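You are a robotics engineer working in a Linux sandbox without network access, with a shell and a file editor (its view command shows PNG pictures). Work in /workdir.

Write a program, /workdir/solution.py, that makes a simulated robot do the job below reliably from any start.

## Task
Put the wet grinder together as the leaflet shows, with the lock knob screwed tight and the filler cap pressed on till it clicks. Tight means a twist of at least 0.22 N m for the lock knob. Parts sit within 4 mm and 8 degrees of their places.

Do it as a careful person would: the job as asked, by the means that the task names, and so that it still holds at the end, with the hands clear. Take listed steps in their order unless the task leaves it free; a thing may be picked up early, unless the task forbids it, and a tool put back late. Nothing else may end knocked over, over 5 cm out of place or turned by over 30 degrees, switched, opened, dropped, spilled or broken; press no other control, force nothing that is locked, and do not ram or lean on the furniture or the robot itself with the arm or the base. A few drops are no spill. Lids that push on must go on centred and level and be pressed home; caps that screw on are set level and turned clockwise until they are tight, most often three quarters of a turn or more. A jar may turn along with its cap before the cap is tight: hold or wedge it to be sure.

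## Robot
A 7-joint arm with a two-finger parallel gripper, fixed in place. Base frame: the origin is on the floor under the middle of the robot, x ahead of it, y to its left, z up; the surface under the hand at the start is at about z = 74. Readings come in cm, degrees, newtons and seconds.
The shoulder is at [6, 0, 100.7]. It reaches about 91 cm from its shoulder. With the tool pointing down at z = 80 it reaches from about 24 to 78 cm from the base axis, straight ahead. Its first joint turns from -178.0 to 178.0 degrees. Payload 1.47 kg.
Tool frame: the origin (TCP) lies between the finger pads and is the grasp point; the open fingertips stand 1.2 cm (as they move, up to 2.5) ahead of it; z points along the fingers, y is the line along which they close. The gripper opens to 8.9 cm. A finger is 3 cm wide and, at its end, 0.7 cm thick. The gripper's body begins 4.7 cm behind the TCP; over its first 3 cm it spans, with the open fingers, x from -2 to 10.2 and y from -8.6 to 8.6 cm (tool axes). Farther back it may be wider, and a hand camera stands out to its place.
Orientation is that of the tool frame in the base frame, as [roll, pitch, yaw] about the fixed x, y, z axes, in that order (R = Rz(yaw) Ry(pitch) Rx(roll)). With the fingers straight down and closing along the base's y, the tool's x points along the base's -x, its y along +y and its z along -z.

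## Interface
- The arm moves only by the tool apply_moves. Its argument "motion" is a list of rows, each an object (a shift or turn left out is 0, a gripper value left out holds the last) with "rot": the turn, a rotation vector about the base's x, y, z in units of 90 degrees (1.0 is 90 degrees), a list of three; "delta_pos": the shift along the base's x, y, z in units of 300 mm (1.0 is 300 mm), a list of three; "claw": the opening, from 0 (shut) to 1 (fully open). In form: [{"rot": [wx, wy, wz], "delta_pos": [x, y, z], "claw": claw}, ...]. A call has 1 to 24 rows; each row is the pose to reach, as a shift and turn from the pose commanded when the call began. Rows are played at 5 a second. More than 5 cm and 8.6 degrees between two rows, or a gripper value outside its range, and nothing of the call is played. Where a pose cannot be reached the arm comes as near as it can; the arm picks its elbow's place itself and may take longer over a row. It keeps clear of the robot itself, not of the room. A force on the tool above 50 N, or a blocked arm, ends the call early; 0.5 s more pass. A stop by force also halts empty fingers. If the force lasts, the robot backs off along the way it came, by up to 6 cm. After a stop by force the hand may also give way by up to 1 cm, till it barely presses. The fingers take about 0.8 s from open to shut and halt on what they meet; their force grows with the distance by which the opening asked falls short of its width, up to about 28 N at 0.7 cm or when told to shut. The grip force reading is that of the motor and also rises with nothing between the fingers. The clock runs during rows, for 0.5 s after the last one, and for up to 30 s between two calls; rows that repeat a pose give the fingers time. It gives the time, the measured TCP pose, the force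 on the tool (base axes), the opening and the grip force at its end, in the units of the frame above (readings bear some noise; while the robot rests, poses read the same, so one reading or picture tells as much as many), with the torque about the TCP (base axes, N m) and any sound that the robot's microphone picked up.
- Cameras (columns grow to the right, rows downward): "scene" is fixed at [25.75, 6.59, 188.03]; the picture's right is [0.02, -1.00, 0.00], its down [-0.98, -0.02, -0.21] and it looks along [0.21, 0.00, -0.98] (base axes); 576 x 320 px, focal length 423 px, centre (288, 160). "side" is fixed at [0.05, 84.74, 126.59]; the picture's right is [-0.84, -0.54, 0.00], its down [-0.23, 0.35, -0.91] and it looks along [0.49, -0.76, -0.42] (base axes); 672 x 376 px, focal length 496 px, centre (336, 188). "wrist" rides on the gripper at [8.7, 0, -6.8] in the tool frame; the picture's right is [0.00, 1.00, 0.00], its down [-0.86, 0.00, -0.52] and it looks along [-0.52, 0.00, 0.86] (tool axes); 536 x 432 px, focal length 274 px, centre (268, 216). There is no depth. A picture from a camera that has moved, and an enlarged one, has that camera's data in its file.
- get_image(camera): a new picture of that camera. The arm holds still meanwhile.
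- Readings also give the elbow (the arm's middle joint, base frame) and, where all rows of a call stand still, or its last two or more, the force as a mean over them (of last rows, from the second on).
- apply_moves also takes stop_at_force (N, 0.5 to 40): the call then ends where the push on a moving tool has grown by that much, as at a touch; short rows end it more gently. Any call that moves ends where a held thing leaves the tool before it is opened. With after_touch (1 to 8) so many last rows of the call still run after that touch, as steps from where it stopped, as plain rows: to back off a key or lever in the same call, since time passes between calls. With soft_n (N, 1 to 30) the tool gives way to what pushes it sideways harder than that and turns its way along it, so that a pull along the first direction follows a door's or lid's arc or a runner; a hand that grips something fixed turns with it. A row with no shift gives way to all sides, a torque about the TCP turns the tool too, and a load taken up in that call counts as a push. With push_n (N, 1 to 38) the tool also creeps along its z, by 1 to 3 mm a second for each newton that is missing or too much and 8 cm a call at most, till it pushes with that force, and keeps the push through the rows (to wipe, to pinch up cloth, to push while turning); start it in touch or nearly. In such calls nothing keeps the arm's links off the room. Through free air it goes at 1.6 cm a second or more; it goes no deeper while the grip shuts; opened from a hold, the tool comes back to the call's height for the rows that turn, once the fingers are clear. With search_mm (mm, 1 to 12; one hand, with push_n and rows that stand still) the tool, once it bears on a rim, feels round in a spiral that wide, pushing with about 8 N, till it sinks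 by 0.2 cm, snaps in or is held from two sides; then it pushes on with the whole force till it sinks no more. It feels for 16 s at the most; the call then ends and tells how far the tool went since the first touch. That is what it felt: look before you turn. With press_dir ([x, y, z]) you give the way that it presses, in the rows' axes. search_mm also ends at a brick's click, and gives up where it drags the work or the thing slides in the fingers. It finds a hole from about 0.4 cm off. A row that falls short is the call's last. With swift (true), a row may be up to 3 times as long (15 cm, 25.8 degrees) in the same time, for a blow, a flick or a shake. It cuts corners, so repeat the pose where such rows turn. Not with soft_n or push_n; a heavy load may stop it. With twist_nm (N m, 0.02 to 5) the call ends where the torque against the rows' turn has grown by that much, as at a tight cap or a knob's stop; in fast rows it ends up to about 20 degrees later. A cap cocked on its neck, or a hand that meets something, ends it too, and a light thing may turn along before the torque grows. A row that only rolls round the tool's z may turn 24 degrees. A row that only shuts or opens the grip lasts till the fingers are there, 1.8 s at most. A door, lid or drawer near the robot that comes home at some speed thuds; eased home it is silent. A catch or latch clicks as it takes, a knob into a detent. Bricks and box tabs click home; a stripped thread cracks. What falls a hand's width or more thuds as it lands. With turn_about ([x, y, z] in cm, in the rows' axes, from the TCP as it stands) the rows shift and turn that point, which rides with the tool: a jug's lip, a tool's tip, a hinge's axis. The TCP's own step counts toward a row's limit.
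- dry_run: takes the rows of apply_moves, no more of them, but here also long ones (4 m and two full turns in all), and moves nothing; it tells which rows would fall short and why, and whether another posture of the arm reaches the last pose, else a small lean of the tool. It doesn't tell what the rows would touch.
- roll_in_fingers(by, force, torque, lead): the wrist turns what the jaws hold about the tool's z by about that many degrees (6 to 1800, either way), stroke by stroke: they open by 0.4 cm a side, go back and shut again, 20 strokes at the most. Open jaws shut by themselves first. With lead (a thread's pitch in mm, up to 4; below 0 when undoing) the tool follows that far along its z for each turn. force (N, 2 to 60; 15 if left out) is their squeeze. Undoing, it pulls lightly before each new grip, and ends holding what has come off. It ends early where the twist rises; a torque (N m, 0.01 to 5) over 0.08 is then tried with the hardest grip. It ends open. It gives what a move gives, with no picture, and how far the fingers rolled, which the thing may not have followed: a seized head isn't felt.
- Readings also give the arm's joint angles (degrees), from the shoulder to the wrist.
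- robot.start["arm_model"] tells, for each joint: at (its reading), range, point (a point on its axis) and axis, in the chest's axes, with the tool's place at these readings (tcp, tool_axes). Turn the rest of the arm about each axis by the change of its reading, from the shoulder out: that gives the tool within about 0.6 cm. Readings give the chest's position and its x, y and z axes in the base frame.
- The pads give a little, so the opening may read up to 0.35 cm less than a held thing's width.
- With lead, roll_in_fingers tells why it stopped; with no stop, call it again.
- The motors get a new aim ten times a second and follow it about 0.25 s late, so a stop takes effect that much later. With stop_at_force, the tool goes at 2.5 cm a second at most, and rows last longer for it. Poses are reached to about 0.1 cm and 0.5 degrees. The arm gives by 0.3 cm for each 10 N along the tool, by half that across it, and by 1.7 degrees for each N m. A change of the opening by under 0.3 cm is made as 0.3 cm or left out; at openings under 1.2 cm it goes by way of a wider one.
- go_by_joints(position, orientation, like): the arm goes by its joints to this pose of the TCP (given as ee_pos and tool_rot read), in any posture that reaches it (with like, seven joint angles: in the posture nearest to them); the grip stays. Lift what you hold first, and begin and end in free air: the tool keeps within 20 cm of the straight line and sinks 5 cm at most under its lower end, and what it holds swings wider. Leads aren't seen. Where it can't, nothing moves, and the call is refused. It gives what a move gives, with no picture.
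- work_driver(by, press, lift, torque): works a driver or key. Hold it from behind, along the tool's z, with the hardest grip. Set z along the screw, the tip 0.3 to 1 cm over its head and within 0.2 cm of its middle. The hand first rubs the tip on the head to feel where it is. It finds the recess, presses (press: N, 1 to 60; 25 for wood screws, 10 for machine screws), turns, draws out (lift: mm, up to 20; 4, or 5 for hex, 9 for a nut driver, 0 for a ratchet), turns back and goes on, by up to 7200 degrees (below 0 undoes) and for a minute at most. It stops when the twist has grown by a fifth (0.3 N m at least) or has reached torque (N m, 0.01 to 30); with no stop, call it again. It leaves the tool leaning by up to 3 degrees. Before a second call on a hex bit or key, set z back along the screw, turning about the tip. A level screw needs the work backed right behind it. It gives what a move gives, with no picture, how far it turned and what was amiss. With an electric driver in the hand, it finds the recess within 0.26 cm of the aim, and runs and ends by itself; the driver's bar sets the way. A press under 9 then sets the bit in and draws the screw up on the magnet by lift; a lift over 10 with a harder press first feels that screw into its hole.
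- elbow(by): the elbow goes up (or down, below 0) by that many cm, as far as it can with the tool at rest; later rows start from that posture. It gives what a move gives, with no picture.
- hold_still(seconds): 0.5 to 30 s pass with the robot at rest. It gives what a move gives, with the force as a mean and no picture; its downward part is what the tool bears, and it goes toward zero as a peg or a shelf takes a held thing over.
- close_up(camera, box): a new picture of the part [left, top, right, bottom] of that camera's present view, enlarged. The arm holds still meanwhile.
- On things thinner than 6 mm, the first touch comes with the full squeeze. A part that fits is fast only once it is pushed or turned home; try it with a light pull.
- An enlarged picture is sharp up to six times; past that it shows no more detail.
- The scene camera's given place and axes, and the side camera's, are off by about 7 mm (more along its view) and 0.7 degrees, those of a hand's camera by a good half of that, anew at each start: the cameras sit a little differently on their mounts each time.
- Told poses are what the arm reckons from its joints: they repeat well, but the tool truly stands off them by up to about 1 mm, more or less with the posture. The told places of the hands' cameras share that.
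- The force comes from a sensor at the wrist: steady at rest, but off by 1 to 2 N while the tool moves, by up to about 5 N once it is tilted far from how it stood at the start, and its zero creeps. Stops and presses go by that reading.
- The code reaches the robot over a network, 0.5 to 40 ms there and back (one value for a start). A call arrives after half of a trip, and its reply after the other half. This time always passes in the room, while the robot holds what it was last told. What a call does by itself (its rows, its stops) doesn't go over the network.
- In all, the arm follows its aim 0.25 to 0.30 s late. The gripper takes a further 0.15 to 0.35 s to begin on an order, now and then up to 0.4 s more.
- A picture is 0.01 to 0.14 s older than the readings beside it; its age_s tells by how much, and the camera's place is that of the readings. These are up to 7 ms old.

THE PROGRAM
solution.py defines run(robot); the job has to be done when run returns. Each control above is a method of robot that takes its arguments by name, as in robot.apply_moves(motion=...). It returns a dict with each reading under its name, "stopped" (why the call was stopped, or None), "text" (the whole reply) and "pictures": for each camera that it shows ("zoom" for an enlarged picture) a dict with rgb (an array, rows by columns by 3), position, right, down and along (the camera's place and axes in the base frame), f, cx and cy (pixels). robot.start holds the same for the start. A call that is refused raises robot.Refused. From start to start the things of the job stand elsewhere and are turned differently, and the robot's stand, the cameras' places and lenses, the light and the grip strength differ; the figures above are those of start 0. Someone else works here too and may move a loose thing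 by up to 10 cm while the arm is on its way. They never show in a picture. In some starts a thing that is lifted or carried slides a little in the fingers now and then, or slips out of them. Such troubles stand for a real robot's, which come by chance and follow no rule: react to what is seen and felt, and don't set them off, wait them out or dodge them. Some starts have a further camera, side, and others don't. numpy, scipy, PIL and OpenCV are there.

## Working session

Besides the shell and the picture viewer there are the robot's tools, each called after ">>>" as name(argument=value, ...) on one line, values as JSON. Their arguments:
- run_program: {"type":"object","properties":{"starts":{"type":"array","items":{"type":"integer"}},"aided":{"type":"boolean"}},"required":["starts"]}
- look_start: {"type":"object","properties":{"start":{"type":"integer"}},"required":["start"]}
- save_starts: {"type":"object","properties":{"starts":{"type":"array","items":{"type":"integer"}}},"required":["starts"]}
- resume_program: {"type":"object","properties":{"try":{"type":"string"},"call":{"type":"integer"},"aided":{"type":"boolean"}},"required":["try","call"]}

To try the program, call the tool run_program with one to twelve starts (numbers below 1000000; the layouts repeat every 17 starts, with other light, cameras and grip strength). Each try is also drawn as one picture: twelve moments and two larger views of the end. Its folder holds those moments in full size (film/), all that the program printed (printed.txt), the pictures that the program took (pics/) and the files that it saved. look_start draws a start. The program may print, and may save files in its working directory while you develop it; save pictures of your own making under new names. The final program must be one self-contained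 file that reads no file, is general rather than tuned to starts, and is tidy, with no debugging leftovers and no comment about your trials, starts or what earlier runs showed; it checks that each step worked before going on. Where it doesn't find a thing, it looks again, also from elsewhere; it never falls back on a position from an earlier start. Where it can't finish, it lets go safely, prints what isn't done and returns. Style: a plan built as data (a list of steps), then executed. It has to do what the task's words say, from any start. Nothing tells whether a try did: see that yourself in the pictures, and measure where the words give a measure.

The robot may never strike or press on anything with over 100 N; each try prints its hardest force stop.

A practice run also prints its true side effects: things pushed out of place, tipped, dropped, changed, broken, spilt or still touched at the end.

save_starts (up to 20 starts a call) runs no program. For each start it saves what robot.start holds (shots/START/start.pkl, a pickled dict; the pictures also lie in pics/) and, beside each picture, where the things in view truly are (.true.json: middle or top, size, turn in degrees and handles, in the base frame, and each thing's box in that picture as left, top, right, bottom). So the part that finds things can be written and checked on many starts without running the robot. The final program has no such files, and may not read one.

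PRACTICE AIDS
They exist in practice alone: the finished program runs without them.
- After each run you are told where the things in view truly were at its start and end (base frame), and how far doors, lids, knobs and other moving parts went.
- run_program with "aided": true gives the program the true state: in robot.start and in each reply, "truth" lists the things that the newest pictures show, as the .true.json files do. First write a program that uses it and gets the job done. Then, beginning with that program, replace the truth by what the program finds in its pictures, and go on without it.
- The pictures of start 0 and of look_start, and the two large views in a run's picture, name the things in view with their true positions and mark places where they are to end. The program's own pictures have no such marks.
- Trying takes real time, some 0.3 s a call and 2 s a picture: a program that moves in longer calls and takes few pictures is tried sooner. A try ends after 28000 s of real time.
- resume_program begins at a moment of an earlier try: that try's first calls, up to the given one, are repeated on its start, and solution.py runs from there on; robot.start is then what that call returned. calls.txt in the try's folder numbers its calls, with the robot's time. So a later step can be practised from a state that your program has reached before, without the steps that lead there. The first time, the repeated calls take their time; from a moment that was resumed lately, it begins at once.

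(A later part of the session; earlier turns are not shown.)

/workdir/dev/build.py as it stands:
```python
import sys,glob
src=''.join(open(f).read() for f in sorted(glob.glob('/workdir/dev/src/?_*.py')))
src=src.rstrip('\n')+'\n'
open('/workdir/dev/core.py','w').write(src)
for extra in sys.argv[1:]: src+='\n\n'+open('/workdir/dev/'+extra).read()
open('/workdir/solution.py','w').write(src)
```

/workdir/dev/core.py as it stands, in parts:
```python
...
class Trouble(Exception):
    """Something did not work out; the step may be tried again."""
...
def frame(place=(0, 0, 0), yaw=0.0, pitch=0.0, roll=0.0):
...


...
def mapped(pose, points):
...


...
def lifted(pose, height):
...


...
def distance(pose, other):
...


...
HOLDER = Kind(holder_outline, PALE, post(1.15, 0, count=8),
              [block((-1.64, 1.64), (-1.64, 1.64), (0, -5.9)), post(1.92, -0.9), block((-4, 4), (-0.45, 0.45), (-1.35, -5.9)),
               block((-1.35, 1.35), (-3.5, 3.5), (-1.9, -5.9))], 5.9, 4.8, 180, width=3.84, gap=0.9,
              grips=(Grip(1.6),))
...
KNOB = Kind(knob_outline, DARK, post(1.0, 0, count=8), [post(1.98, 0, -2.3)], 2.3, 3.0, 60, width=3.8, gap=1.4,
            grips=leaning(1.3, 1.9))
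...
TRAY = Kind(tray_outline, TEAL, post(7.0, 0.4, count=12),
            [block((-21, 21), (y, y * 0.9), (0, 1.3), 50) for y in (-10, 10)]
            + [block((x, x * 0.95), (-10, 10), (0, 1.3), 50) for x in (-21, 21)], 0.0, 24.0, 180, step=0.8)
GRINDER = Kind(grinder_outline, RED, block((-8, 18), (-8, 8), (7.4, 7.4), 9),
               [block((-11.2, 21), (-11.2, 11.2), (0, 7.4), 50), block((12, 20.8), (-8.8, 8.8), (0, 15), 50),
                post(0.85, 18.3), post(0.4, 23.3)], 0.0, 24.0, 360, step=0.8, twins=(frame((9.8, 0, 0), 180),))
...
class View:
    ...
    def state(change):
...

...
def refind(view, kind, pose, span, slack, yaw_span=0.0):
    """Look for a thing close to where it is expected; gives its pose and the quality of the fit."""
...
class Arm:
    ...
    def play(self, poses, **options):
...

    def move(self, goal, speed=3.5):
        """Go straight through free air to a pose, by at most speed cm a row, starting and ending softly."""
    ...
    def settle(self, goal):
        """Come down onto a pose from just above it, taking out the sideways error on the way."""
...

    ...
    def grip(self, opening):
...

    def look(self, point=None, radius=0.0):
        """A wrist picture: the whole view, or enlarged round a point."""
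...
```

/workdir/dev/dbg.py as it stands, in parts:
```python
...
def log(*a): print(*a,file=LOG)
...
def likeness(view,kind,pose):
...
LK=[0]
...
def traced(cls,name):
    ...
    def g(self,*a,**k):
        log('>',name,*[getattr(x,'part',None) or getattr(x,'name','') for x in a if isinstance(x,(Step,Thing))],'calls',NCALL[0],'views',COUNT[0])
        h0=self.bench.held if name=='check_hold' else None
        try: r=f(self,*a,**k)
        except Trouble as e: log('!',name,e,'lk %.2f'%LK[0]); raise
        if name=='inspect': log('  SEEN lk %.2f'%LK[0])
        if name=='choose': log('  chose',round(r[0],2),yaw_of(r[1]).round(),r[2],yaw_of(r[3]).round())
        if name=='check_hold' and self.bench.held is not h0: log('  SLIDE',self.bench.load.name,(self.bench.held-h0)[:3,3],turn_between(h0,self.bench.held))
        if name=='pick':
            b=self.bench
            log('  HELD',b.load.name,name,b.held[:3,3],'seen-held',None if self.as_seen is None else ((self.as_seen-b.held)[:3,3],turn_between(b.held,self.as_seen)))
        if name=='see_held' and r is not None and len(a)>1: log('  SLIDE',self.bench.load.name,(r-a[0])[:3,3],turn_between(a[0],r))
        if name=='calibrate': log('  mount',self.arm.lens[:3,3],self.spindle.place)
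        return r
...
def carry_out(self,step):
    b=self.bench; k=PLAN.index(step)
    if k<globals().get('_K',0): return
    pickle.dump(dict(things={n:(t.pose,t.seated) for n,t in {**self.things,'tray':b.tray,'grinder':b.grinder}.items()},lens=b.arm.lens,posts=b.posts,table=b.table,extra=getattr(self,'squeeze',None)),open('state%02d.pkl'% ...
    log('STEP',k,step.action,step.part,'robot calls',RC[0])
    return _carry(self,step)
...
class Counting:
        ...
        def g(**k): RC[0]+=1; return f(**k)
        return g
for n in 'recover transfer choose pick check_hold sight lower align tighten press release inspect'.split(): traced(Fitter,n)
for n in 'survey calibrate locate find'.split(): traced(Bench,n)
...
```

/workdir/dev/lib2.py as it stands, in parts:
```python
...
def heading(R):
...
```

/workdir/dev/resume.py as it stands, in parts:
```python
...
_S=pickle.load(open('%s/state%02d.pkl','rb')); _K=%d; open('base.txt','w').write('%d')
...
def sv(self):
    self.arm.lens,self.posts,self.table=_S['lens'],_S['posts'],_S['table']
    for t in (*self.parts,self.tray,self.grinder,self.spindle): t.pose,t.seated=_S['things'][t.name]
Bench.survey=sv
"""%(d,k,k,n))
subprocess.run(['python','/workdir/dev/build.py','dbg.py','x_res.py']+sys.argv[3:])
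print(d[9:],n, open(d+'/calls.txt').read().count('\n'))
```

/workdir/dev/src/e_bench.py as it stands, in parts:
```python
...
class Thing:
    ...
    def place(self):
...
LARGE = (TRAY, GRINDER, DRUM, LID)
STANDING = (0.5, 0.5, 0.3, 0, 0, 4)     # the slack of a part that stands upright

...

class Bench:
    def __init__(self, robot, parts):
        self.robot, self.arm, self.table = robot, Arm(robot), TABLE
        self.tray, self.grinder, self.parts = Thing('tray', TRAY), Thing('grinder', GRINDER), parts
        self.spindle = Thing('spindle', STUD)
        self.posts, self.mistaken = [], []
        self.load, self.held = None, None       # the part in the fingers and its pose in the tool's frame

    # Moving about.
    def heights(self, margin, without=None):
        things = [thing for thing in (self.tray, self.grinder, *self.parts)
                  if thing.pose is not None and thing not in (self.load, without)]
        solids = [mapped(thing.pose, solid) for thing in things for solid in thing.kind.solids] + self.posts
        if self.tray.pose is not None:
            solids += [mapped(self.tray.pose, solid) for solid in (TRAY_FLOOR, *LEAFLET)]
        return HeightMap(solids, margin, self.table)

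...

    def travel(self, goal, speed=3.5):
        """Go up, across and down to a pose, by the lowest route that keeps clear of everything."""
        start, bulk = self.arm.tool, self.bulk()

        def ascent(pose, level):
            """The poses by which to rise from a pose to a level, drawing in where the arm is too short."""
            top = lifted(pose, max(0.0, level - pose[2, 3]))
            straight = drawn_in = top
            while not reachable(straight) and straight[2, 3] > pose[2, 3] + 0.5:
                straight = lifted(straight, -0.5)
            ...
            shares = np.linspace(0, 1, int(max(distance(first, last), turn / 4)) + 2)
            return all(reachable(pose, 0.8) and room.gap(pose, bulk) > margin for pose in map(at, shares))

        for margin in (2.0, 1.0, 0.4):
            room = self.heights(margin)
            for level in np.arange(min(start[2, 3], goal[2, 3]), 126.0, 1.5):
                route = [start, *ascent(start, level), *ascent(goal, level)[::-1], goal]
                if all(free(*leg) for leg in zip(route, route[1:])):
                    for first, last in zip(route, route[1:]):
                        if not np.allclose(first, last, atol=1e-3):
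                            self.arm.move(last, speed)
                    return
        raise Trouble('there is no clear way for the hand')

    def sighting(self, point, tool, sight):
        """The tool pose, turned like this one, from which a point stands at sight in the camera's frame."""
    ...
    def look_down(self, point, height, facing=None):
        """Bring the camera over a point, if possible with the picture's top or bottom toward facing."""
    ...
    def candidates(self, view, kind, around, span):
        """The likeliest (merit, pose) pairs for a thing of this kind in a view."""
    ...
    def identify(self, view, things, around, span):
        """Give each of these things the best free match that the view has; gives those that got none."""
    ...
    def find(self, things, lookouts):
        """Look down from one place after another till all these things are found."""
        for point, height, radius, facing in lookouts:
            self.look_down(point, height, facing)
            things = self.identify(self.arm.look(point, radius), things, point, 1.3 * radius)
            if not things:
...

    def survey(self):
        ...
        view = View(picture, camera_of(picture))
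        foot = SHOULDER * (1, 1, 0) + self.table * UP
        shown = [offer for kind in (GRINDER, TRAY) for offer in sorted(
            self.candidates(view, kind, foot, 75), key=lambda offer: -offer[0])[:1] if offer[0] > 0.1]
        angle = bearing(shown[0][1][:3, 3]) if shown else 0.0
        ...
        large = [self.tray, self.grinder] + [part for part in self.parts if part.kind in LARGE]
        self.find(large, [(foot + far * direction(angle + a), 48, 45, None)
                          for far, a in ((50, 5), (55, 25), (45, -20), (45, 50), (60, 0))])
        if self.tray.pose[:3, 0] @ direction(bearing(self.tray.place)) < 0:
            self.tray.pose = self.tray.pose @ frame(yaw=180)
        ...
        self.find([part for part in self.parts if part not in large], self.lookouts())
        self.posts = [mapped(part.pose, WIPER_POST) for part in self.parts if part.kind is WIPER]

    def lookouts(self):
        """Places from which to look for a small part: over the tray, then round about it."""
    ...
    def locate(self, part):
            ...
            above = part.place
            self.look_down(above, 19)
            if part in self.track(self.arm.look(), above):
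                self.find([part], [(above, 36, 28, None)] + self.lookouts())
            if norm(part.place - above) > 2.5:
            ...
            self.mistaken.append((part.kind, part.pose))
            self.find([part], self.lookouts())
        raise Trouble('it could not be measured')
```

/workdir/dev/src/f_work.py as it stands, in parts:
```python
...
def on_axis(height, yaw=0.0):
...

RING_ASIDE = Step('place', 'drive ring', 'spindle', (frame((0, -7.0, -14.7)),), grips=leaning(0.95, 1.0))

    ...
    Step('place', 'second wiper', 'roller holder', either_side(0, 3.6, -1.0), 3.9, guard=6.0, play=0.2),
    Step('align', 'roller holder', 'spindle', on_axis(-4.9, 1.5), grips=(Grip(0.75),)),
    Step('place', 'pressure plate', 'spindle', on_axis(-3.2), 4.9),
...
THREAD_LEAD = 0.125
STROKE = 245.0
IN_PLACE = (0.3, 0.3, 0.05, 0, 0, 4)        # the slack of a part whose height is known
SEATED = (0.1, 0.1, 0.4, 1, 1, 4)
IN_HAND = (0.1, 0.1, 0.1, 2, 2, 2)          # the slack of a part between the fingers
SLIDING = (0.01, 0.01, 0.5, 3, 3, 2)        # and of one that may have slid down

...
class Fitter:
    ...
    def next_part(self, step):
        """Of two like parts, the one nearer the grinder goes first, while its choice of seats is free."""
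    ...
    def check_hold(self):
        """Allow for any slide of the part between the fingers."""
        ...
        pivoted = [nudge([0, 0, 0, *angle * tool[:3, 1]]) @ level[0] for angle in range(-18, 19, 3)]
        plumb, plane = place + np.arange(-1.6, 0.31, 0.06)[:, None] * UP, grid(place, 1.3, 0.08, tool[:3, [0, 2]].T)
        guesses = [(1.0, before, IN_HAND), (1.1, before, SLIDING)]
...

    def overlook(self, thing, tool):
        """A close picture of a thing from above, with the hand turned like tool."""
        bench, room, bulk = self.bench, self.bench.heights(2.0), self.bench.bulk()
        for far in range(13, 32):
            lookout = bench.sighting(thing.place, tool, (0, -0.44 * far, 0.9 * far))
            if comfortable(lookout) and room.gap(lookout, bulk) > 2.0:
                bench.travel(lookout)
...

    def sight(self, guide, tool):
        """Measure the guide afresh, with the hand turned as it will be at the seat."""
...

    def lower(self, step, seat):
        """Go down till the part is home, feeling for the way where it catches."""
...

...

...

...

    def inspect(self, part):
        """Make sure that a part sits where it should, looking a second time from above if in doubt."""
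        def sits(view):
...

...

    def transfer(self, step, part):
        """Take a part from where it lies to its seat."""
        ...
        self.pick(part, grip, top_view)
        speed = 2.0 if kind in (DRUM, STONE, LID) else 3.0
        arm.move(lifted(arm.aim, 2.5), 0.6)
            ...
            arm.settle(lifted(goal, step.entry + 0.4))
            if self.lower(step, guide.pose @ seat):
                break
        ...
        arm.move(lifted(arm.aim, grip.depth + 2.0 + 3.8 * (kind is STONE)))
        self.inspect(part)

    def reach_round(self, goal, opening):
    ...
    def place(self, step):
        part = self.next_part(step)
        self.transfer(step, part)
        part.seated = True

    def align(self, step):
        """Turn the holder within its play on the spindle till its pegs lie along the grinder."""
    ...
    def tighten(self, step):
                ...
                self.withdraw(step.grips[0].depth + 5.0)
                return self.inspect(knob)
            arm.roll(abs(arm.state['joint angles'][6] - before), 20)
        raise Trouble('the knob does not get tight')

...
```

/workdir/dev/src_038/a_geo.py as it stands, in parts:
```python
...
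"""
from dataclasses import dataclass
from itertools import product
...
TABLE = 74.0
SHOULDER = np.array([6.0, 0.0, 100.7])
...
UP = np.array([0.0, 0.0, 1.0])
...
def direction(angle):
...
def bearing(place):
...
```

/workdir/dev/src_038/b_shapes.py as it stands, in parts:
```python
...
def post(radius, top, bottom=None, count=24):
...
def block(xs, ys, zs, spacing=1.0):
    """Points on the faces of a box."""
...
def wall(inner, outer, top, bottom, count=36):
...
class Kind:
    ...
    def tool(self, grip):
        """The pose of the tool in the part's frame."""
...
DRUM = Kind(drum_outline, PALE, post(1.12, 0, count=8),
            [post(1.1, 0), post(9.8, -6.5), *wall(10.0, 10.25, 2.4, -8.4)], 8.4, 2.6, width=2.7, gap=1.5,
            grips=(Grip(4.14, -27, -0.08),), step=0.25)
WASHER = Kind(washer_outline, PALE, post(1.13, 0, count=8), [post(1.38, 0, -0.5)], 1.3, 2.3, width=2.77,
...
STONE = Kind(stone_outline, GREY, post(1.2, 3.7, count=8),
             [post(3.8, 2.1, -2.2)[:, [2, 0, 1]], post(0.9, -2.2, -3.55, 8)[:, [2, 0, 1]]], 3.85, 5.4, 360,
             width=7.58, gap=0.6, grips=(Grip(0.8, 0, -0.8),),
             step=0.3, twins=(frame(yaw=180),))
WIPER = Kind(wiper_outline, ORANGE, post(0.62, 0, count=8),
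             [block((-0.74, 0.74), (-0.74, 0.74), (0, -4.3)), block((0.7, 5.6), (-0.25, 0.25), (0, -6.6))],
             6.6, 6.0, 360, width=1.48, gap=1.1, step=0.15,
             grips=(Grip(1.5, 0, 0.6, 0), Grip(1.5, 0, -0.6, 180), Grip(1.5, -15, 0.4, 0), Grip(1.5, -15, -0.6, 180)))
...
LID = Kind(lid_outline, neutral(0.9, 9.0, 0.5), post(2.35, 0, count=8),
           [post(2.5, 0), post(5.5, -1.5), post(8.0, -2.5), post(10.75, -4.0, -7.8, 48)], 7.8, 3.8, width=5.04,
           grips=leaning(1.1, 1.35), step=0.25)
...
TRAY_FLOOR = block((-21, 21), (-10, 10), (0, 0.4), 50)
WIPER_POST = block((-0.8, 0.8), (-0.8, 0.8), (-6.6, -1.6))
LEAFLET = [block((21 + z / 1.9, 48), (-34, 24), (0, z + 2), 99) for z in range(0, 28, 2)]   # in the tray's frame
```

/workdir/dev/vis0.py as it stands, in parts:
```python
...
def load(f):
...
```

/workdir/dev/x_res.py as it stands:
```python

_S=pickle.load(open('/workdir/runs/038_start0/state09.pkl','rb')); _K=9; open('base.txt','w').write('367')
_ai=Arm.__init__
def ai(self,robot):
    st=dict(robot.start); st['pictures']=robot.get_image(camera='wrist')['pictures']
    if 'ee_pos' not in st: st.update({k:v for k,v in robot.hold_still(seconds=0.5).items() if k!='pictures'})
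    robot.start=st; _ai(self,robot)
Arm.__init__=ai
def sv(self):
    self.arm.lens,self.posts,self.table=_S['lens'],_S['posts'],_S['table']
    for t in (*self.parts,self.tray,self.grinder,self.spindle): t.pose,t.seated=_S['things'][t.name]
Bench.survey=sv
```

```bash
cd /workdir/dev; python - <<'E'
p='src/b_shapes.py'; s=open(p).read()
s=s.replace("[post(1.1, 0), post(9.8, -6.5), *wall(10.0, 10.25, 2.4, -8.4)], 8.4, 2.6, width=2.7, gap=1.5,\n            grips=","[post(1.1, 0), post(9.8, -6.5), *wall(10.0, 10.25, 2.4, -8.4), *(post(r, -8.4) for r in (2, 4.5, 7))],\n            8.4, 2.6, width=2.7, gap=1.5, grips=")
open(p,'w').write(s)

p='src/e_bench.py'; s=open(p).read()
s=s.replace("solids = [mapped(thing.pose, solid) for thing in things for solid in thing.kind.solids] + self.posts\n",
"solids = [mapped(thing.pose, solid) for thing in things for solid in thing.kind.solids]\n        solids += [mapped(post, WIPER_POST) for post in self.posts if not without or distance(post, without.pose) > 1]\n")
s=s.replace("self.posts = [mapped(part.pose, WIPER_POST) for part in self.parts if part.kind is WIPER]","self.posts = [lifted(part.pose, self.table - part.place[2]) for part in self.parts if part.kind is WIPER]")
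s=s.replace('''    def travel(self, goal, speed=3.5):
        """Go up, across and down to a pose, by the lowest route that keeps clear of everything."""''','''    def route(self, goal):
        """The poses by which to go up, across and down to a goal: the lowest way clear of everything."""''')
s=s.replace('''                    for first, last in zip(route, route[1:]):
                        if not np.allclose(first, last, atol=1e-3):
                            self.arm.move(last, speed)
                    return
        raise Trouble('there is no clear way for the hand')
''','''                    return [last for first, last in zip(route, route[1:]) if not np.allclose(first, last, atol=1e-3)]
        raise Trouble('there is no clear way for the hand')

    def travel(self, goal, speed=3.5):
        for pose in self.route(goal):
            self.arm.move(pose, speed)
''')
open(p,'w').write(s)
p='src/b_shapes.py'; s=open(p).read()
s=s.replace("WIPER_POST = block((-0.8, 0.8), (-0.8, 0.8), (-6.6, -1.6))","WIPER_POST = block((-0.8, 0.8), (-0.8, 0.8), (0, 5.4))")
open(p,'w').write(s)

p='src/f_work.py'; s=open(p).read()
s=s.replace('''        for far in range(13, 32):
            lookout = bench.sighting(thing.place, tool, (0, -0.44 * far, 0.9 * far))
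''','''        for turn, far in product((0, 25, -25, 50, -50, 90, -90, 135, -135, 180), range(13, 28)):
            lookout = bench.sighting(thing.place, frame(yaw=turn) @ tool, (0, -0.44 * far, 0.9 * far))
''')
s=s.replace('"""A close picture of a thing from above, with the hand turned like tool."""','"""A close picture of a thing from above, with the hand turned as nearly like tool as it can be."""')
s=s.replace("np.arange(-1.6, 0.31, 0.06)","np.arange(-3.2 if kind is DRUM else -1.6, 0.31, 0.06)")
a=s.index("        speed = 2.0 if kind in"); b=s.index("            if self.lower(step")
s=s[:a]+'''        lean = self.lift(part)
        if step.entry and kind not in (DRUM, LID):
            self.sight(guide, guide.pose @ seat @ inv(bench.held))
        for _ in range(3):
            self.carry(lifted(guide.pose @ seat @ tipped(lean), step.entry + 2.5))
            goal = guide.pose @ seat @ tipped(lean) @ inv(bench.held)
            arm.move(lifted(goal, step.entry + 1.3), 1.0)
            arm.settle(lifted(goal, step.entry + 0.4))
            if lean:
                self.straighten(step, guide.pose @ seat, lean)
'''+s[b:]
s=s.replace('''    def lower(self''','''    def lift(self, part):
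        """Take up the load; gives the angle by which it is tipped, which eases it for a weak grip."""
        arm, lean = self.arm, 0.0
        if part.kind is DRUM and arm.state['grasp_force'] < FIRM_GRIP:
            side = np.sign(mapped(inv(part.pose), self.bench.grinder.place)[1])
            lean, shares = side * DRUM_LEAN, (1 - np.cos(np.linspace(0, np.pi, 15)[1:])) / 2
            arm.play([part.pose @ tipped(lean * share, -10.2 * side) @ inv(part.pose) @ arm.aim for share in shares])
        arm.move(lifted(arm.aim, 2.5), 0.6)
        return lean

    def carry(self, pose):
        """Bring the held part to a pose.  A heavy one is looked at before it passes over anything."""
        bench, heavy = self.bench, self.bench.load.kind in (DRUM, STONE, LID)
        if heavy:
            for waypoint in bench.route(pose @ inv(bench.held))[:-1][:1]:
                self.arm.move(waypoint, 2.0)
                self.check_hold()
        bench.travel(pose @ inv(bench.held), 2.0 if heavy else 3.0)
        self.check_hold()

    def straighten(self, step, seat, lean):
        """Right the tipped drum as it goes over the stud, then let it rub on the shaft, which bears part of it."""
        depths = np.linspace(0.2, step.entry - 0.8, 24)
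        path = [lifted(seat, step.entry - depth) @ frame((0, np.interp(depth, (6.3, 7.5), (0, RUB)), 0))
                @ tipped(np.interp(depth, (0, 4.4), (lean, 0))) @ inv(self.bench.held) for depth in depths]
        self.arm.play(path, stop_at_force=step.guard)

    def lower(self''')
s=s.replace("STROKE = 245.0\n","STROKE = 245.0\nFIRM_GRIP = 24.5        # N; enough to carry the drum upright\nDRUM_LEAN = 24.0\nRUB = 0.2\n")
s=s.replace('''RING_ASIDE = ''','''def tipped(angle, y=0.0):
    """The drum rolled about a point of its underside, in its own frame."""
    return frame((0, y, -DRUM.height), roll=angle) @ frame((0, -y, DRUM.height))


RING_ASIDE = ''')
s=s.replace("on_axis(-4.9, 1.5), grips","on_axis(-4.9, -0.5), grips")
open(p,'w').write(s)
p='dbg.py'; s=open(p).read()
s=s.replace("lower align","lift straighten lower align")
s=s.replace("    if k<globals().get('_K',0): return\n","    if k<globals().get('_K',0): return\n    if k>globals().get('_STOP',99): raise Trouble('stop')\n")
open(p,'w').write(s)
p='resume.py'; s=open(p).read()
s=s.replace("Bench.survey=sv\n","Bench.survey=sv\n_STOP=%s\n").replace('%(d,k,k,n))','%(d,k,k,n,os.environ.get("STOP",99)))')
s=s.replace("    self.arm.lens,self.posts,self.table=_S['lens'],_S['posts'],_S['table']\n","    self.arm.lens,self.posts,self.table=_S['lens'],[p if len(p)==4 else frame((*p.mean(0)[:2],74)) for p in _S['posts']],_S['table']\n")
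open(p,'w').write(s)
E
STOP=1 python resume.py 41:2 1
```

```text
runs/041_start2 86 200
```

>>> resume_program(try="runs/041_start2", call=86)

```text
start 2: the program ran to its end; ended at 401 s after 136 calls; force stops 0; side effects: none; picture: runs/042_start2/film.png
truly, at the start (base frame, cm): wet grinder middle [36.6, -33.9, 85.6], turned -137.0 degrees; drive ring middle [31.8, -58.0, 75.0], turned -135.0 degrees; grinder drum middle [50.9, -12.0, 79.4], turned -135.0 degrees; nylon washer middle [23.7, -66.1, 75.4], turned -135.0 degrees; roller holder middle [24.4, -52.7, 77.3], turned -135.0 degrees; roller stone middle [14.6, -41.3, 78.2], turned -135.0 degrees; batter wiper middle [19.3, -46.5, 77.7], turned 135.0 degrees; roller stone middle [8.0, -47.9, 78.2], turned -135.0 degrees; batter wiper middle [13.6, -52.1, 77.7], turned 135.0 degrees; pressure plate middle [18.2, -59.5, 75.2], turned -135.0 degrees; steel spring middle [27.0, -62.1, 75.3], turned -135.0 degrees; drum lid middle [71.0, -28.5, 77.9], turned -138.0 degrees; lock knob middle [36.8, -63.6, 75.5], turned -135.0 degrees; filler cap middle [29.8, -70.2, 75.1], turned -135.0 degrees; teal tray middle [21.6, -55.5, 76.7], turned -135.0 degrees
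truly, at the end (base frame, cm): wet grinder middle [36.6, -33.9, 85.6], turned -137.0 degrees; drive ring middle [33.3, -30.3, 82.1], turned 172.0 degrees; grinder drum middle [33.2, -30.3, 88.1], turned -156.0 degrees; nylon washer middle [23.7, -66.1, 75.4], turned -135.0 degrees; roller holder middle [24.4, -52.7, 77.3], turned -135.0 degrees; roller stone middle [14.6, -41.3, 78.2], turned -135.0 degrees; batter wiper middle [19.3, -46.5, 77.7], turned 135.0 degrees; roller stone middle [8.0, -47.9, 78.2], turned -135.0 degrees; batter wiper middle [13.6, -52.1, 77.7], turned 135.0 degrees; pressure plate middle [18.2, -59.5, 75.2], turned -135.0 degrees; steel spring middle [27.0, -62.1, 75.3], turned -135.0 degrees; drum lid middle [71.0, -28.5, 77.9], turned -138.0 degrees; lock knob middle [36.8, -63.6, 75.5], turned -135.0 degrees; filler cap middle [29.8, -70.2, 75.1], turned -135.0 degrees; teal tray middle [21.6, -55.5, 76.7], turned -135.0 degrees; leaflet middle [43.9, -84.1, 87.3], turned -139.0 degrees
place drum: it slipped out of the fingers
place drum: not found: drum
place drum: not found: drum
place drum: the arm fell short of its aim
place drum: not found: drum
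Giving up: could not place the drum.  Not done: place drum, place nylon washer, place roller holder, place first stone, place second stone, place first wiper, place second wiper, align roller holder, place pressure plate, place spring, place lock knob, tighten lock knob, place lid, place filler cap, press filler cap
```

```bash
cd /workdir/dev; ./lg.sh 42 "> lift" "STEP 2" 1 | grep -v "fit" | cut -c1-170
```

```text
> lift drum
 172.9 14 [50.66,-8.38,83.75] [153.9,-24.3,-0.2] F [-0.5,-0.2,-10.7] M [0.35,0.08,0.01] w 2.75 20.7 
 175.1 8 [50.62,-8.34,86.49] [153.3,-24.4,0.1] F [0.2,0.3,-13.8] M [0.28,0.09,-0.01] w 2.75 21.4 
 179.8 17 [50.64,-8.37,107.52] [153.4,-24.3,-0.1] F [0.0,-0.1,-13.4] M [0.27,0.09,-0.01] w 2.72 21.1 
> check_hold
 184.6 20 [34.43,-27.72,107.31] [153.7,-24.1,-35.1] F [0.0,0.2,-13.2] M [0.18,0.01,-0.04] w 2.72 21.2 
 185.9 4 [34.45,-27.65,105.77] [153.5,-24.1,-35.1] F [0.1,0.1,-13.3] M [0.25,-0.04,-0.01] w 2.72 20.9 
> check_hold
 187.5 4 [34.52,-27.75,104.64] [153.5,-24.1,-35.2] F [0.2,0.2,-13.3] M [0.28,-0.08,-0.03] w 2.72 21.1 
 188.4 2 [34.44,-27.76,103.99] [153.5,-24.1,-35.1] F [0.3,0.3,-13.3] M [0.27,-0.07,-0.02] w 2.72 20.7 
 189.3 2 [34.42,-27.61,103.73] [153.5,-24.2,-35.1] F [0.2,0.2,-13.4] M [0.26,-0.06,-0.04] w 2.72 20.9 
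> straighten drum
 191.2 24 {sf: 8.0} [33.47,-28.37,101.5] [165.7,-25.4,-40.6] F [0.4,0.2,-13.3] M [0.19,0.03,-0.03] w 2.6 20.4 stopped in row 6: FORCE
> lower drum
 193.2 24 {sf: 8.0} [33.35,-28.5,100.42] [165.4,-25.5,-40.8] F [-1.8,-1.8,-13.2] M [0.13,0.08,-0.04] w 2.6 21.0 stopped in row 7: FORCE
 194.7 24 {sf: 8.0} [33.29,-28.56,99.91] [165.1,-25.7,-40.6] F [-3.0,-3.6,-12.1] M [0.08,0.1,-0.07] w 2.6 21.1 stopped in row 5: FORCE
 196.1 24 {sf: 8.0} [33.22,-28.55,99.83] [165.1,-26.1,-40.9] F [0.0,-0.8,-11.6] M [0.16,-0.01,-0.02] w 2.6 20.9 stopped in row 4: FORCE
> check_hold
 SLIDE drum [-0.65 0.02 0.95] [0.14 0.57 0.08]
 213.4 2 {'push_n': 10,} [33.41,-28.7,100.37] [165.5,-26.2,-40.1] F [2.5,5.1,-3.2] M [0.44,-0.2,0.04] w 2.64 21.2 the tool went since the first touch: [0.18,-0.16,0.55]
 214.9 24 {sf: 8.0} [33.47,-28.69,100.36] [165.8,-26.2,-41.0] F [-0.4,-0.3,-9.9] M [0.2,0.05,-0.06] w 2.6 20.7 stopped in row 5: FORCE
> check_hold
 SLIDE drum [ 0.02 -0. 0.6 ] [-0.02 -4.95 -0. ]
 231.9 2 {'push_n': 10,} [33.24,-28.32,100.81] [165.9,-26.2,-43.1] F [2.3,1.5,-5.6] M [0.25,-0.16,0.0] w 2.64 21.5 the tool went since the first touch: [-0.25,0.39,0.46]
 233.3 24 {sf: 8.0} [33.29,-28.3,100.81] [165.9,-26.4,-43.5] F [2.5,1.2,-6.7] M [0.21,-0.26,0.04] w 2.6 20.8 stopped in row 5: FORCE
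> check_hold
 SLIDE drum [-0.1 -0. 0.42] [0.04 6.02 0.02]
 236.5 13 [33.23,-28.41,105.84] [165.7,-26.5,-43.6] F [0.1,-0.1,0.0] M [-0.01,0.01,-0.01] w 0.0 17.6 stopped in row 13: the held thing left the tool
! transfer it slipped out of the fingers lk 0.83
> recover
> release drum
 239.0 2 [33.15,-28.46,105.67] [165.7,-26.5,-43.6] F [0.1,0.3,0.2] M [-0.03,0.02,-0.02] w 4.16 0.0
 240.9 7 {sf: 8} [33.18,-28.45,108.74] [165.7,-26.6,-43.6] F [0.3,0.4,0.0] M [-0.06,0.04,-0.04] w 4.2 0.0 
> transfer drum drum
> locate drum
 242.6 6 [29.96,-24.62,99.55] [179.8,-18.0,-46.6] F [0.3,0.0,0.3] M [0.0,0.06,0.0] w 4.16 0.1 
> find
 245.6 9 [29.93,-24.64,116.57] [179.8,-18.0,-46.6] F [0.2,0.1,0.2] M [-0.02,0.03,-0.01] w 4.2 0.0 
 250.2 18 [26.29,-49.92,98.69] [-180.0,-17.9,-135.4] F [0.1,0.1,-0.1] M [-0.02,0.03,-0.01] w 4.16 0.1 
 253.4 12 [14.47,-41.36,91.7] [-180.0,-18.2,-79.0] F [0.1,0.0,0.3] M [0.0,0.02,0.0] w 4.16 0.2 
 255.9 9 [26.85,-55.08,91.63] [180.0,-17.9,-69.9] F [-0.1,0.2,0.1] M [-0.03,0.0,-0.01] w 4.16 0.1 
 258.4 9 [8.93,-60.3,91.93] [-179.9,-18.0,-87.2] F [0.2,0.1,0.0] M [-0.03,0.05,-0.02] w 4.16 0.1 
 262.1 15 [16.77,-30.13,91.92] [180.0,-18.1,-35.3] F [0.0,-0.3,0.2] M [0.04,0.0,0.02] w 4.16 0.1 
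 263.7 4 [16.71,-30.07,97.93] [180.0,-18.1,-35.3] F [0.1,0.1,0.1] M [-0.01,0.01,-0.01] w 4.2 0.0 
 267.0 14 [33.65,-52.42,97.89] [-179.9,-18.0,2.8] F [0.1,-0.1,0.5] M [0.02,0.03,0.01] w 4.16 0.0 
 268.4 4 [33.68,-52.4,91.91] [-179.9,-18.0,2.8] F [0.2,-0.3,0.4] M [0.04,0.03,0.01] w 4.2 0.0 
 273.0 20 [2.72,-44.81,91.89] [-179.8,-18.0,-94.5] F [0.3,0.1,0.1] M [-0.02,0.05,-0.02] w 4.16 0.0 
 276.4 13 [19.32,-66.12,91.87] [-179.9,-18.1,-79.0] F [-0.1,0.3,0.1] M [-0.04,-0.01,0.0] w 4.2 0.1 
! find not found: drum lk 0.14
! locate not found: drum lk 0.14
! transfer not found: drum lk 0.14
> recover
 277.8 2 [19.29,-66.12,91.88] [-179.9,-18.1,-79.0] F [-0.1,0.3,0.2] M [-0.04,0.0,0.0] w 5.21 0.2
 279.8 7 {sf: 8} [19.28,-66.07,94.96] [-179.9,-18.1,-79.0] F [0.1,0.3,-0.1] M [-0.04,0.01,-0.01] w 5.21 0.0 
> transfer drum drum
> locate drum
 281.3 5 [19.31,-66.02,102.55] [-179.9,-18.1,-79.0] F [0.0,0.0,0.0] M [-0.01,0.01,-0.01] w 5.21 0.0 
 285.8 20 [29.99,-24.56,102.54] [179.7,-18.1,-46.2] F [0.1,0.1,0.1] M [-0.01,0.01,-0.01] w 5.17 0.1 
 287.2 4 [30.02,-24.56,99.73] [179.8,-18.1,-46.2] F [0.2,0.2,0.4] M [-0.02,0.03,-0.01] w 5.17 0.1 
> find
 290.1 9 [29.97,-24.58,116.77] [179.8,-18.1,-46.3] F [0.1,-0.2,0.1] M [0.01,0.01,0.01] w 5.21 0.1 
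 294.7 18 [26.31,-49.81,98.93] [-179.8,-18.2,-135.2] F [0.1,0.2,-0.1] M [-0.04,0.03,-0.01] w 5.21 0.2 
 297.8 12 [14.42,-41.32,91.92] [179.9,-18.2,-78.9] F [0.3,0.0,0.0] M [-0.01,0.06,-0.02] w 5.17 0.0 
 300.6 9 [26.85,-55.02,91.89] [-179.9,-17.9,-69.4] F [0.3,0.2,0.2] M [-0.03,0.04,-0.02] w 5.21 0.1 
 303.1 9 [8.97,-60.36,91.96] [180.0,-18.1,-87.4] F [0.2,0.2,-0.1] M [-0.06,0.04,-0.02] w 5.21 0.1 
 307.2 15 [16.74,-30.08,91.95] [179.8,-18.2,-35.3] F [0.0,-0.2,0.1] M [0.02,0.0,0.01] w 5.21 0.1 
 308.8 4 [16.7,-30.07,97.96] [179.8,-18.2,-35.3] F [0.2,0.1,0.1] M [-0.02,0.02,0.0] w 5.21 0.0 
 312.1 14 [33.6,-52.45,97.89] [-179.7,-18.1,2.8] F [0.1,0.1,-0.1] M [0.0,0.01,0.0] w 5.17 0.0 
 313.4 4 [33.68,-52.46,91.92] [-180.0,-18.2,3.0] F [0.2,-0.2,0.3] M [0.03,0.03,0.01] w 5.21 0.0 
 318.1 20 [2.68,-44.76,91.92] [-179.9,-18.2,-94.7] F [0.2,0.2,0.0] M [-0.03,0.03,-0.02] w 5.17 0.0 
 321.4 13 [19.36,-66.07,91.9] [-179.8,-18.3,-79.0] F [0.0,0.1,0.0] M [-0.02,0.0,-0.01] w 5.21 0.0 
! find not found: drum lk 0.16
! locate not found: drum lk 0.16
! transfer not found: drum lk 0.16
> recover
 322.9 2 [19.34,-66.06,91.9] [-179.8,-18.3,-79.0] F [0.0,0.1,0.0] M [-0.02,0.0,-0.01] w 6.19 0.0
 324.8 7 {sf: 8} [19.26,-66.03,94.93] [-179.8,-18.3,-79.0] F [0.2,0.2,-0.1] M [-0.05,0.04,-0.02] w 6.19 0.1 
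> transfer drum drum
> locate drum
 326.3 5 [19.25,-66.01,102.54] [-179.8,-18.3,-79.0] F [0.2,0.2,-0.2] M [-0.05,0.04,-0.01] w 6.19 0.0 
 330.8 20 [29.97,-24.54,102.51] [179.9,-18.0,-46.3] F [0.1,-0.1,0.1] M [0.02,0.01,0.0] w 6.16 0.1 
 332.2 4 [30.0,-24.52,99.74] [179.9,-18.0,-46.3] F [0.1,0.0,0.1] M [0.0,0.01,0.0] w 6.16 0.2 
> find
 335.1 9 [29.99,-24.53,116.71] [179.9,-18.0,-46.3] F [0.0,0.1,0.0] M [-0.02,0.0,0.0] w 6.19 0.0 
 339.7 18 [26.28,-49.79,98.91] [-179.8,-18.1,-135.1] F [0.1,0.2,-0.2] M [-0.04,0.04,0.0] w 6.16 0.1 
 342.9 12 [14.41,-41.28,91.91] [-179.8,-17.9,-78.8] F [0.1,0.2,0.0] M [-0.03,0.02,0.0] w 6.16 0.0 
 345.4 9 [26.82,-54.99,91.91] [180.0,-18.1,-69.4] F [0.2,0.3,0.0] M [-0.06,0.03,-0.01] w 6.19 0.0 
 347.9 9 [8.87,-60.31,91.91] [-179.9,-17.8,-87.4] F [0.0,0.2,-0.2] M [-0.04,0.01,-0.01] w 6.16 0.0 
 352.2 15 [16.74,-30.1,91.94] [179.9,-17.9,-35.1] F [0.1,-0.1,0.1] M [0.0,0.01,0.01] w 6.19 0.0 
 353.2 4 [16.71,-30.12,92.13] [179.9,-17.8,-35.1] F [0.1,0.0,-0.1] M [-0.01,0.02,0.0] w 6.19 0.0 out of reach,approached as far as the arm can: row 1 (row 1: the arm woul
 354.3 3 [16.82,-30.15,86.1] [-180.0,-18.0,-35.5] F [0.1,0.0,0.2] M [0.0,0.03,0.0] w 6.16 0.0 
! find the arm fell short of its aim lk 0.13
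! locate the arm fell short of its aim lk 0.13
! transfer the arm fell short of its aim lk 0.13
> recover
 355.6 2 [16.82,-30.14,86.11] [-180.0,-18.0,-35.5] F [0.1,0.0,0.2] M [0.0,0.03,0.0] w 7.2 0.0
 357.5 7 {sf: 8} [16.83,-30.17,89.12] [179.9,-18.0,-35.5] F [0.1,0.2,0.1] M [-0.03,0.01,-0.01] w 7.16 0.1 
> transfer drum drum
> locate drum
 359.7 5 [16.83,-30.21,96.64] [179.9,-18.0,-35.5] F [0.1,0.1,0.1] M [-0.01,0.02,0.0] w 7.16 0.1 
 361.8 8 [30.04,-24.62,99.69] [-179.7,-18.2,-46.6] F [-0.1,0.1,0.0] M [-0.03,-0.02,0.0] w 7.16 0.0 
> find
 364.7 9 [30.01,-24.57,116.66] [-179.7,-18.2,-46.5] F [0.2,0.1,-0.1] M [-0.02,0.02,-0.01] w 7.16 0.0 
 369.3 18 [26.39,-49.87,98.87] [-179.8,-18.3,-135.3] F [0.1,0.1,-0.3] M [-0.03,0.04,-0.01] w 7.2 0.1 
 372.5 12 [14.51,-41.33,91.81] [-180.0,-18.3,-79.1] F [0.2,0.1,-0.1] M [-0.02,0.04,-0.01] w 7.16 0.1 
 375.0 9 [26.9,-55.03,91.89] [179.9,-18.1,-69.6] F [0.1,0.0,0.1] M [-0.02,0.01,-0.01] w 7.16 0.1 
 377.5 9 [8.97,-60.36,91.83] [-179.9,-18.1,-87.5] F [0.3,0.3,-0.1] M [-0.06,0.05,-0.02] w 7.16 0.0 
 381.2 15 [16.82,-30.22,91.86] [-179.9,-18.0,-35.4] F [0.1,0.0,-0.1] M [-0.01,0.01,0.01] w 7.16 0.0 
 382.8 4 [16.81,-30.19,97.83] [-179.9,-18.0,-35.4] F [0.1,-0.1,0.0] M [0.0,0.02,0.0] w 7.16 0.0 
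 386.3 15 [34.45,-55.71,97.81] [-179.8,-18.3,32.7] F [-0.1,0.0,0.2] M [0.01,-0.02,0.01] w 7.16 0.0 
 387.6 4 [34.47,-55.63,91.86] [-179.8,-18.3,32.6] F [0.2,-0.1,0.1] M [0.02,0.01,0.01] w 7.16 0.1 
 391.0 13 [18.6,-50.28,91.88] [-180.0,-18.3,-30.7] F [0.2,0.1,-0.1] M [-0.01,0.03,0.0] w 7.16 0.1 
 394.1 13 [2.73,-44.87,91.89] [-179.7,-18.1,-94.6] F [0.1,0.1,-0.1] M [-0.02,0.03,-0.01] w 7.16 0.0 
 397.4 13 [19.34,-66.1,91.78] [-179.9,-18.0,-79.1] F [0.2,0.1,-0.2] M [-0.03,0.04,-0.01] w 7.16 0.1 
! find not found: drum lk 0.16
! locate not found: drum lk 0.16
! transfer not found: drum lk 0.16
> recover
 399.0 2 [19.34,-66.1,91.79] [-179.9,-18.0,-79.1] F [0.1,0.1,-0.1] M [-0.02,0.02,-0.01] w 8.15 0.0
 400.9 7 {sf: 8} [19.36,-66.14,94.87] [-179.9,-18.1,-79.1] F [0.2,0.1,-0.2] M [-0.04,0.03,-0.01] w 8.15 0.2 
```

```bash
cd /workdir/dev; python - <<'E'
p='src/f_work.py'; s=open(p).read()
s=s.replace("self.arm.play(path, stop_at_force=step.guard)","self.arm.play(path, stop_at_force=18)")
s=s.replace('''        part = self.next_part(step)
        self.transfer(step, part)
        part.seated = True
''','''        part = self.next_part(step)
        if not self.fell_home(step, part):
            self.transfer(step, part)
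        part.seated = True
''')
a=s.index('    def inspect'); b=s.index('    def transfer')
s=s[:a]+'''    def sits(self, part):
        """Whether a part is seen where it should be, at a second look from above if need be."""
        def seen(view):
            pose, quality = refind(view, kind, part.pose, 0.5, SEATED, 30 if kind is KNOB else 6)
            return quality * likeness(view, kind, pose) > 0.17 and distance(pose, part.pose) < leeway

        kind, leeway = part.kind, 0.7 if part.kind is STONE else 0.35
        return seen(self.arm.look(part.place, kind.size + 0.5)) or seen(self.overlook(part, self.arm.tool))

    def fell_home(self, step, part):
        """Whether a part that was last seen over a seat sits there now."""
        last_seen = part.pose
        for seat in step.seats:
            part.pose = self.things[step.guide].pose @ seat
            if norm((part.pose - last_seen)[:2, 3]) < 3.0 and self.sits(part):
                return True
        part.pose = last_seen
        return False

'''+s[b:]
s=s.replace("        self.inspect(part)\n","        if not self.sits(part):\n            raise Trouble('it does not sit in its place')\n")
s=s.replace("                return self.inspect(knob)\n","                if not self.sits(knob):\n                    raise Trouble('it jams before it is down')\n                return\n")
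open(p,'w').write(s)
p='dbg.py'; s=open(p).read()
s=s.replace("release inspect","release sits").replace("if name=='inspect': log('  SEEN lk %.2f'%LK[0])","if name=='sits': log('  SEEN',r,'lk %.2f'%LK[0])")
open(p,'w').write(s)
E
STOP=1 python resume.py 41:2 1
```

```text
runs/041_start2 86 200
```

>>> resume_program(try="runs/041_start2", call=86)

```text
start 2: the program ran to its end; ended at 202 s after 33 calls; force stops 0; side effects: none; picture: runs/043_start2/film.png
truly, at the start (base frame, cm): wet grinder middle [36.6, -33.9, 85.6], turned -137.0 degrees; drive ring middle [31.8, -58.0, 75.0], turned -135.0 degrees; grinder drum middle [50.9, -12.0, 79.4], turned -135.0 degrees; nylon washer middle [23.7, -66.1, 75.4], turned -135.0 degrees; roller holder middle [24.4, -52.7, 77.3], turned -135.0 degrees; roller stone middle [14.6, -41.3, 78.2], turned -135.0 degrees; batter wiper middle [19.3, -46.5, 77.7], turned 135.0 degrees; roller stone middle [8.0, -47.9, 78.2], turned -135.0 degrees; batter wiper middle [13.6, -52.1, 77.7], turned 135.0 degrees; pressure plate middle [18.2, -59.5, 75.2], turned -135.0 degrees; steel spring middle [27.0, -62.1, 75.3], turned -135.0 degrees; drum lid middle [71.0, -28.5, 77.9], turned -138.0 degrees; lock knob middle [36.8, -63.6, 75.5], turned -135.0 degrees; filler cap middle [29.8, -70.2, 75.1], turned -135.0 degrees; teal tray middle [21.6, -55.5, 76.7], turned -135.0 degrees
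truly, at the end (base frame, cm): wet grinder middle [36.6, -33.9, 85.6], turned -137.0 degrees; drive ring middle [33.3, -30.3, 82.1], turned 172.0 degrees; grinder drum middle [33.2, -30.4, 88.1], turned -155.0 degrees; nylon washer middle [23.7, -66.1, 75.4], turned -135.0 degrees; roller holder middle [24.4, -52.7, 77.3], turned -135.0 degrees; roller stone middle [14.6, -41.3, 78.2], turned -135.0 degrees; batter wiper middle [19.3, -46.5, 77.7], turned 135.0 degrees; roller stone middle [8.0, -47.9, 78.2], turned -135.0 degrees; batter wiper middle [13.6, -52.1, 77.7], turned 135.0 degrees; pressure plate middle [18.2, -59.5, 75.2], turned -135.0 degrees; steel spring middle [27.0, -62.1, 75.3], turned -135.0 degrees; drum lid middle [71.0, -28.5, 77.9], turned -138.0 degrees; lock knob middle [36.8, -63.6, 75.5], turned -135.0 degrees; filler cap middle [29.8, -70.2, 75.1], turned -135.0 degrees; teal tray middle [21.6, -55.5, 76.7], turned -135.0 degrees
Giving up: stop.  Not done: place nylon washer, place roller holder, place first stone, place second stone, place first wiper, place second wiper, align roller holder, place pressure plate, place spring, place lock knob, tighten lock knob, place lid, place filler cap, press filler cap
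```

```bash
cd /workdir/dev; ./lg.sh 43 "> straighten" "STEP 2" 1 | grep -v "fit" | cut -c1-170 | head -20
```

```text
> straighten drum
 195.8 24 {sf: 18} [32.4,-29.5,90.18] [-179.8,-25.7,-46.8] F [2.8,1.6,-12.3] M [0.1,0.1,0.02] w 2.6 21.4 
> lower drum
 196.9 7 {sf: 8.0} [32.42,-29.51,90.18] [-179.9,-25.7,-46.8] F [-0.2,0.4,-11.3] M [0.12,0.11,0.01] w 2.6 20.8 stopped in row 3: FORCE
> check_hold
 SLIDE drum [-0.43 -0. 0.9 ] [ 0.42 -0.45 0.21]
> release drum
 199.2 2 [32.37,-29.65,89.97] [-179.9,-25.6,-46.8] F [0.3,0.2,0.1] M [-0.02,0.04,-0.02] w 4.2 0.0
 201.1 7 {sf: 8} [32.39,-29.66,92.99] [-179.9,-25.7,-46.8] F [0.3,-0.2,0.0] M [0.02,0.03,0.0] w 4.2 0.1 
 202.4 4 [32.42,-29.65,99.17] [-179.9,-25.7,-46.8] F [0.1,0.0,-0.1] M [0.0,0.0,0.0] w 4.2 0.1 
> sits drum
 SEEN True lk 0.65
```

```bash
cd /workdir/dev; python - <<'E'
p='src/e_bench.py'; s=open(p).read()
s=s.replace('''            self.look_down(point, height, facing)
            things = self.identify(''','''            with suppress(Trouble):
                self.look_down(point, height, facing)
            things = self.identify(''')
s=s.replace('''        foot = SHOULDER * (1, 1, 0) + self.table * UP
        shown = [offer for kind in (GRINDER, TRAY) for offer in sorted(
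            self.candidates(view, kind, foot, 75)''','''        shown = [offer for kind in (GRINDER, TRAY) for offer in sorted(
            self.candidates(view, kind, FOOT, 75)''')
s=s.replace('''        self.find(large, [(foot + far * direction(angle + a), 48, 45, None)
                          for far, a in ((50, 5), (55, 25), (45, -20), (45, 50), (60, 0))])
''','''        self.find(large, wide_lookouts(angle))
''')
s=s.replace('''class Bench:''','''def wide_lookouts(angle):
    """Places from which to look for a large thing: each a point, a height, a radius and a heading."""
    return [(FOOT + far * direction(angle + a), 48, 45, None)
            for far, a in ((50, 5), (55, 25), (45, -20), (45, 50), (60, 0), (65, 35))]


class Bench:''')
s=s.replace("STANDING = (0.5","FOOT = SHOULDER * (1, 1, 0) + TABLE * UP\nSTANDING = (0.5")
s=s.replace('''            self.look_down(above, 19)
''','''            elsewhere = wide_lookouts(bearing(self.grinder.place)) if part.kind in LARGE else self.lookouts()
            self.look_down(above, 19)
''')
s=s.replace("[(above, 36, 28, None)] + self.lookouts())","[(above, 36, 28, None)] + elsewhere)")
s=s.replace("            self.find([part], self.lookouts())\n        raise","            self.find([part], elsewhere)\n        raise")
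open(p,'w').write(s)
p='src/a_geo.py'; s=open(p).read()
s=s.replace("from dataclasses","from contextlib import suppress\nfrom dataclasses")
open(p,'w').write(s)
E
cat > sm.py <<'E'
import sys,glob,re
for d in sorted(glob.glob('/workdir/runs/%03d_*'%int(sys.argv[1])),key=lambda d:int(d.split('start')[1])):
    t=open(d+'/log.txt').read(); out=[]; g=re.findall(r'w [1-9][\d.]+ (2\d\.\d)',t)
    for sec in t.split('STEP ')[1:]:
        k=sec.split()[0]; s=''
        for m in re.finditer(r'SLIDE [a-z ]+\[([^\]]*)\] \[([^\]]*)\]',sec):
            v=[float(x) for x in m.group(1).split()]; a=[float(x) for x in m.group(2).split()]
            s+=' s%.1f/%.0f'%(sum(x*x for x in v)**.5,sum(x*x for x in a)**.5)
        s+=' feel'*sec.count('push_n')
        if sec.count('> lower')>1: s+=' lowerx%d'%sec.count('> lower')
        if 'SEEN False' in sec: s+=' UNSEEN'
        if 'thud' in sec: s+=' thud'
        if 'out of reach' in sec: s+=' REACH'
        if sec.count('> find'): s+=' find'
        if sec.split()[1]=='align': s+=' '+'>'.join(re.findall(r'fit HOLDER.* y(-?[\d.]+)',sec))
        if s: out.append(k+':'+s)
    print(d.split('_')[1],'g',g[0] if g else '','|',' ;'.join(out))
E
python build.py dbg.py; python -c "import core"
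```

```text
(no output)
```

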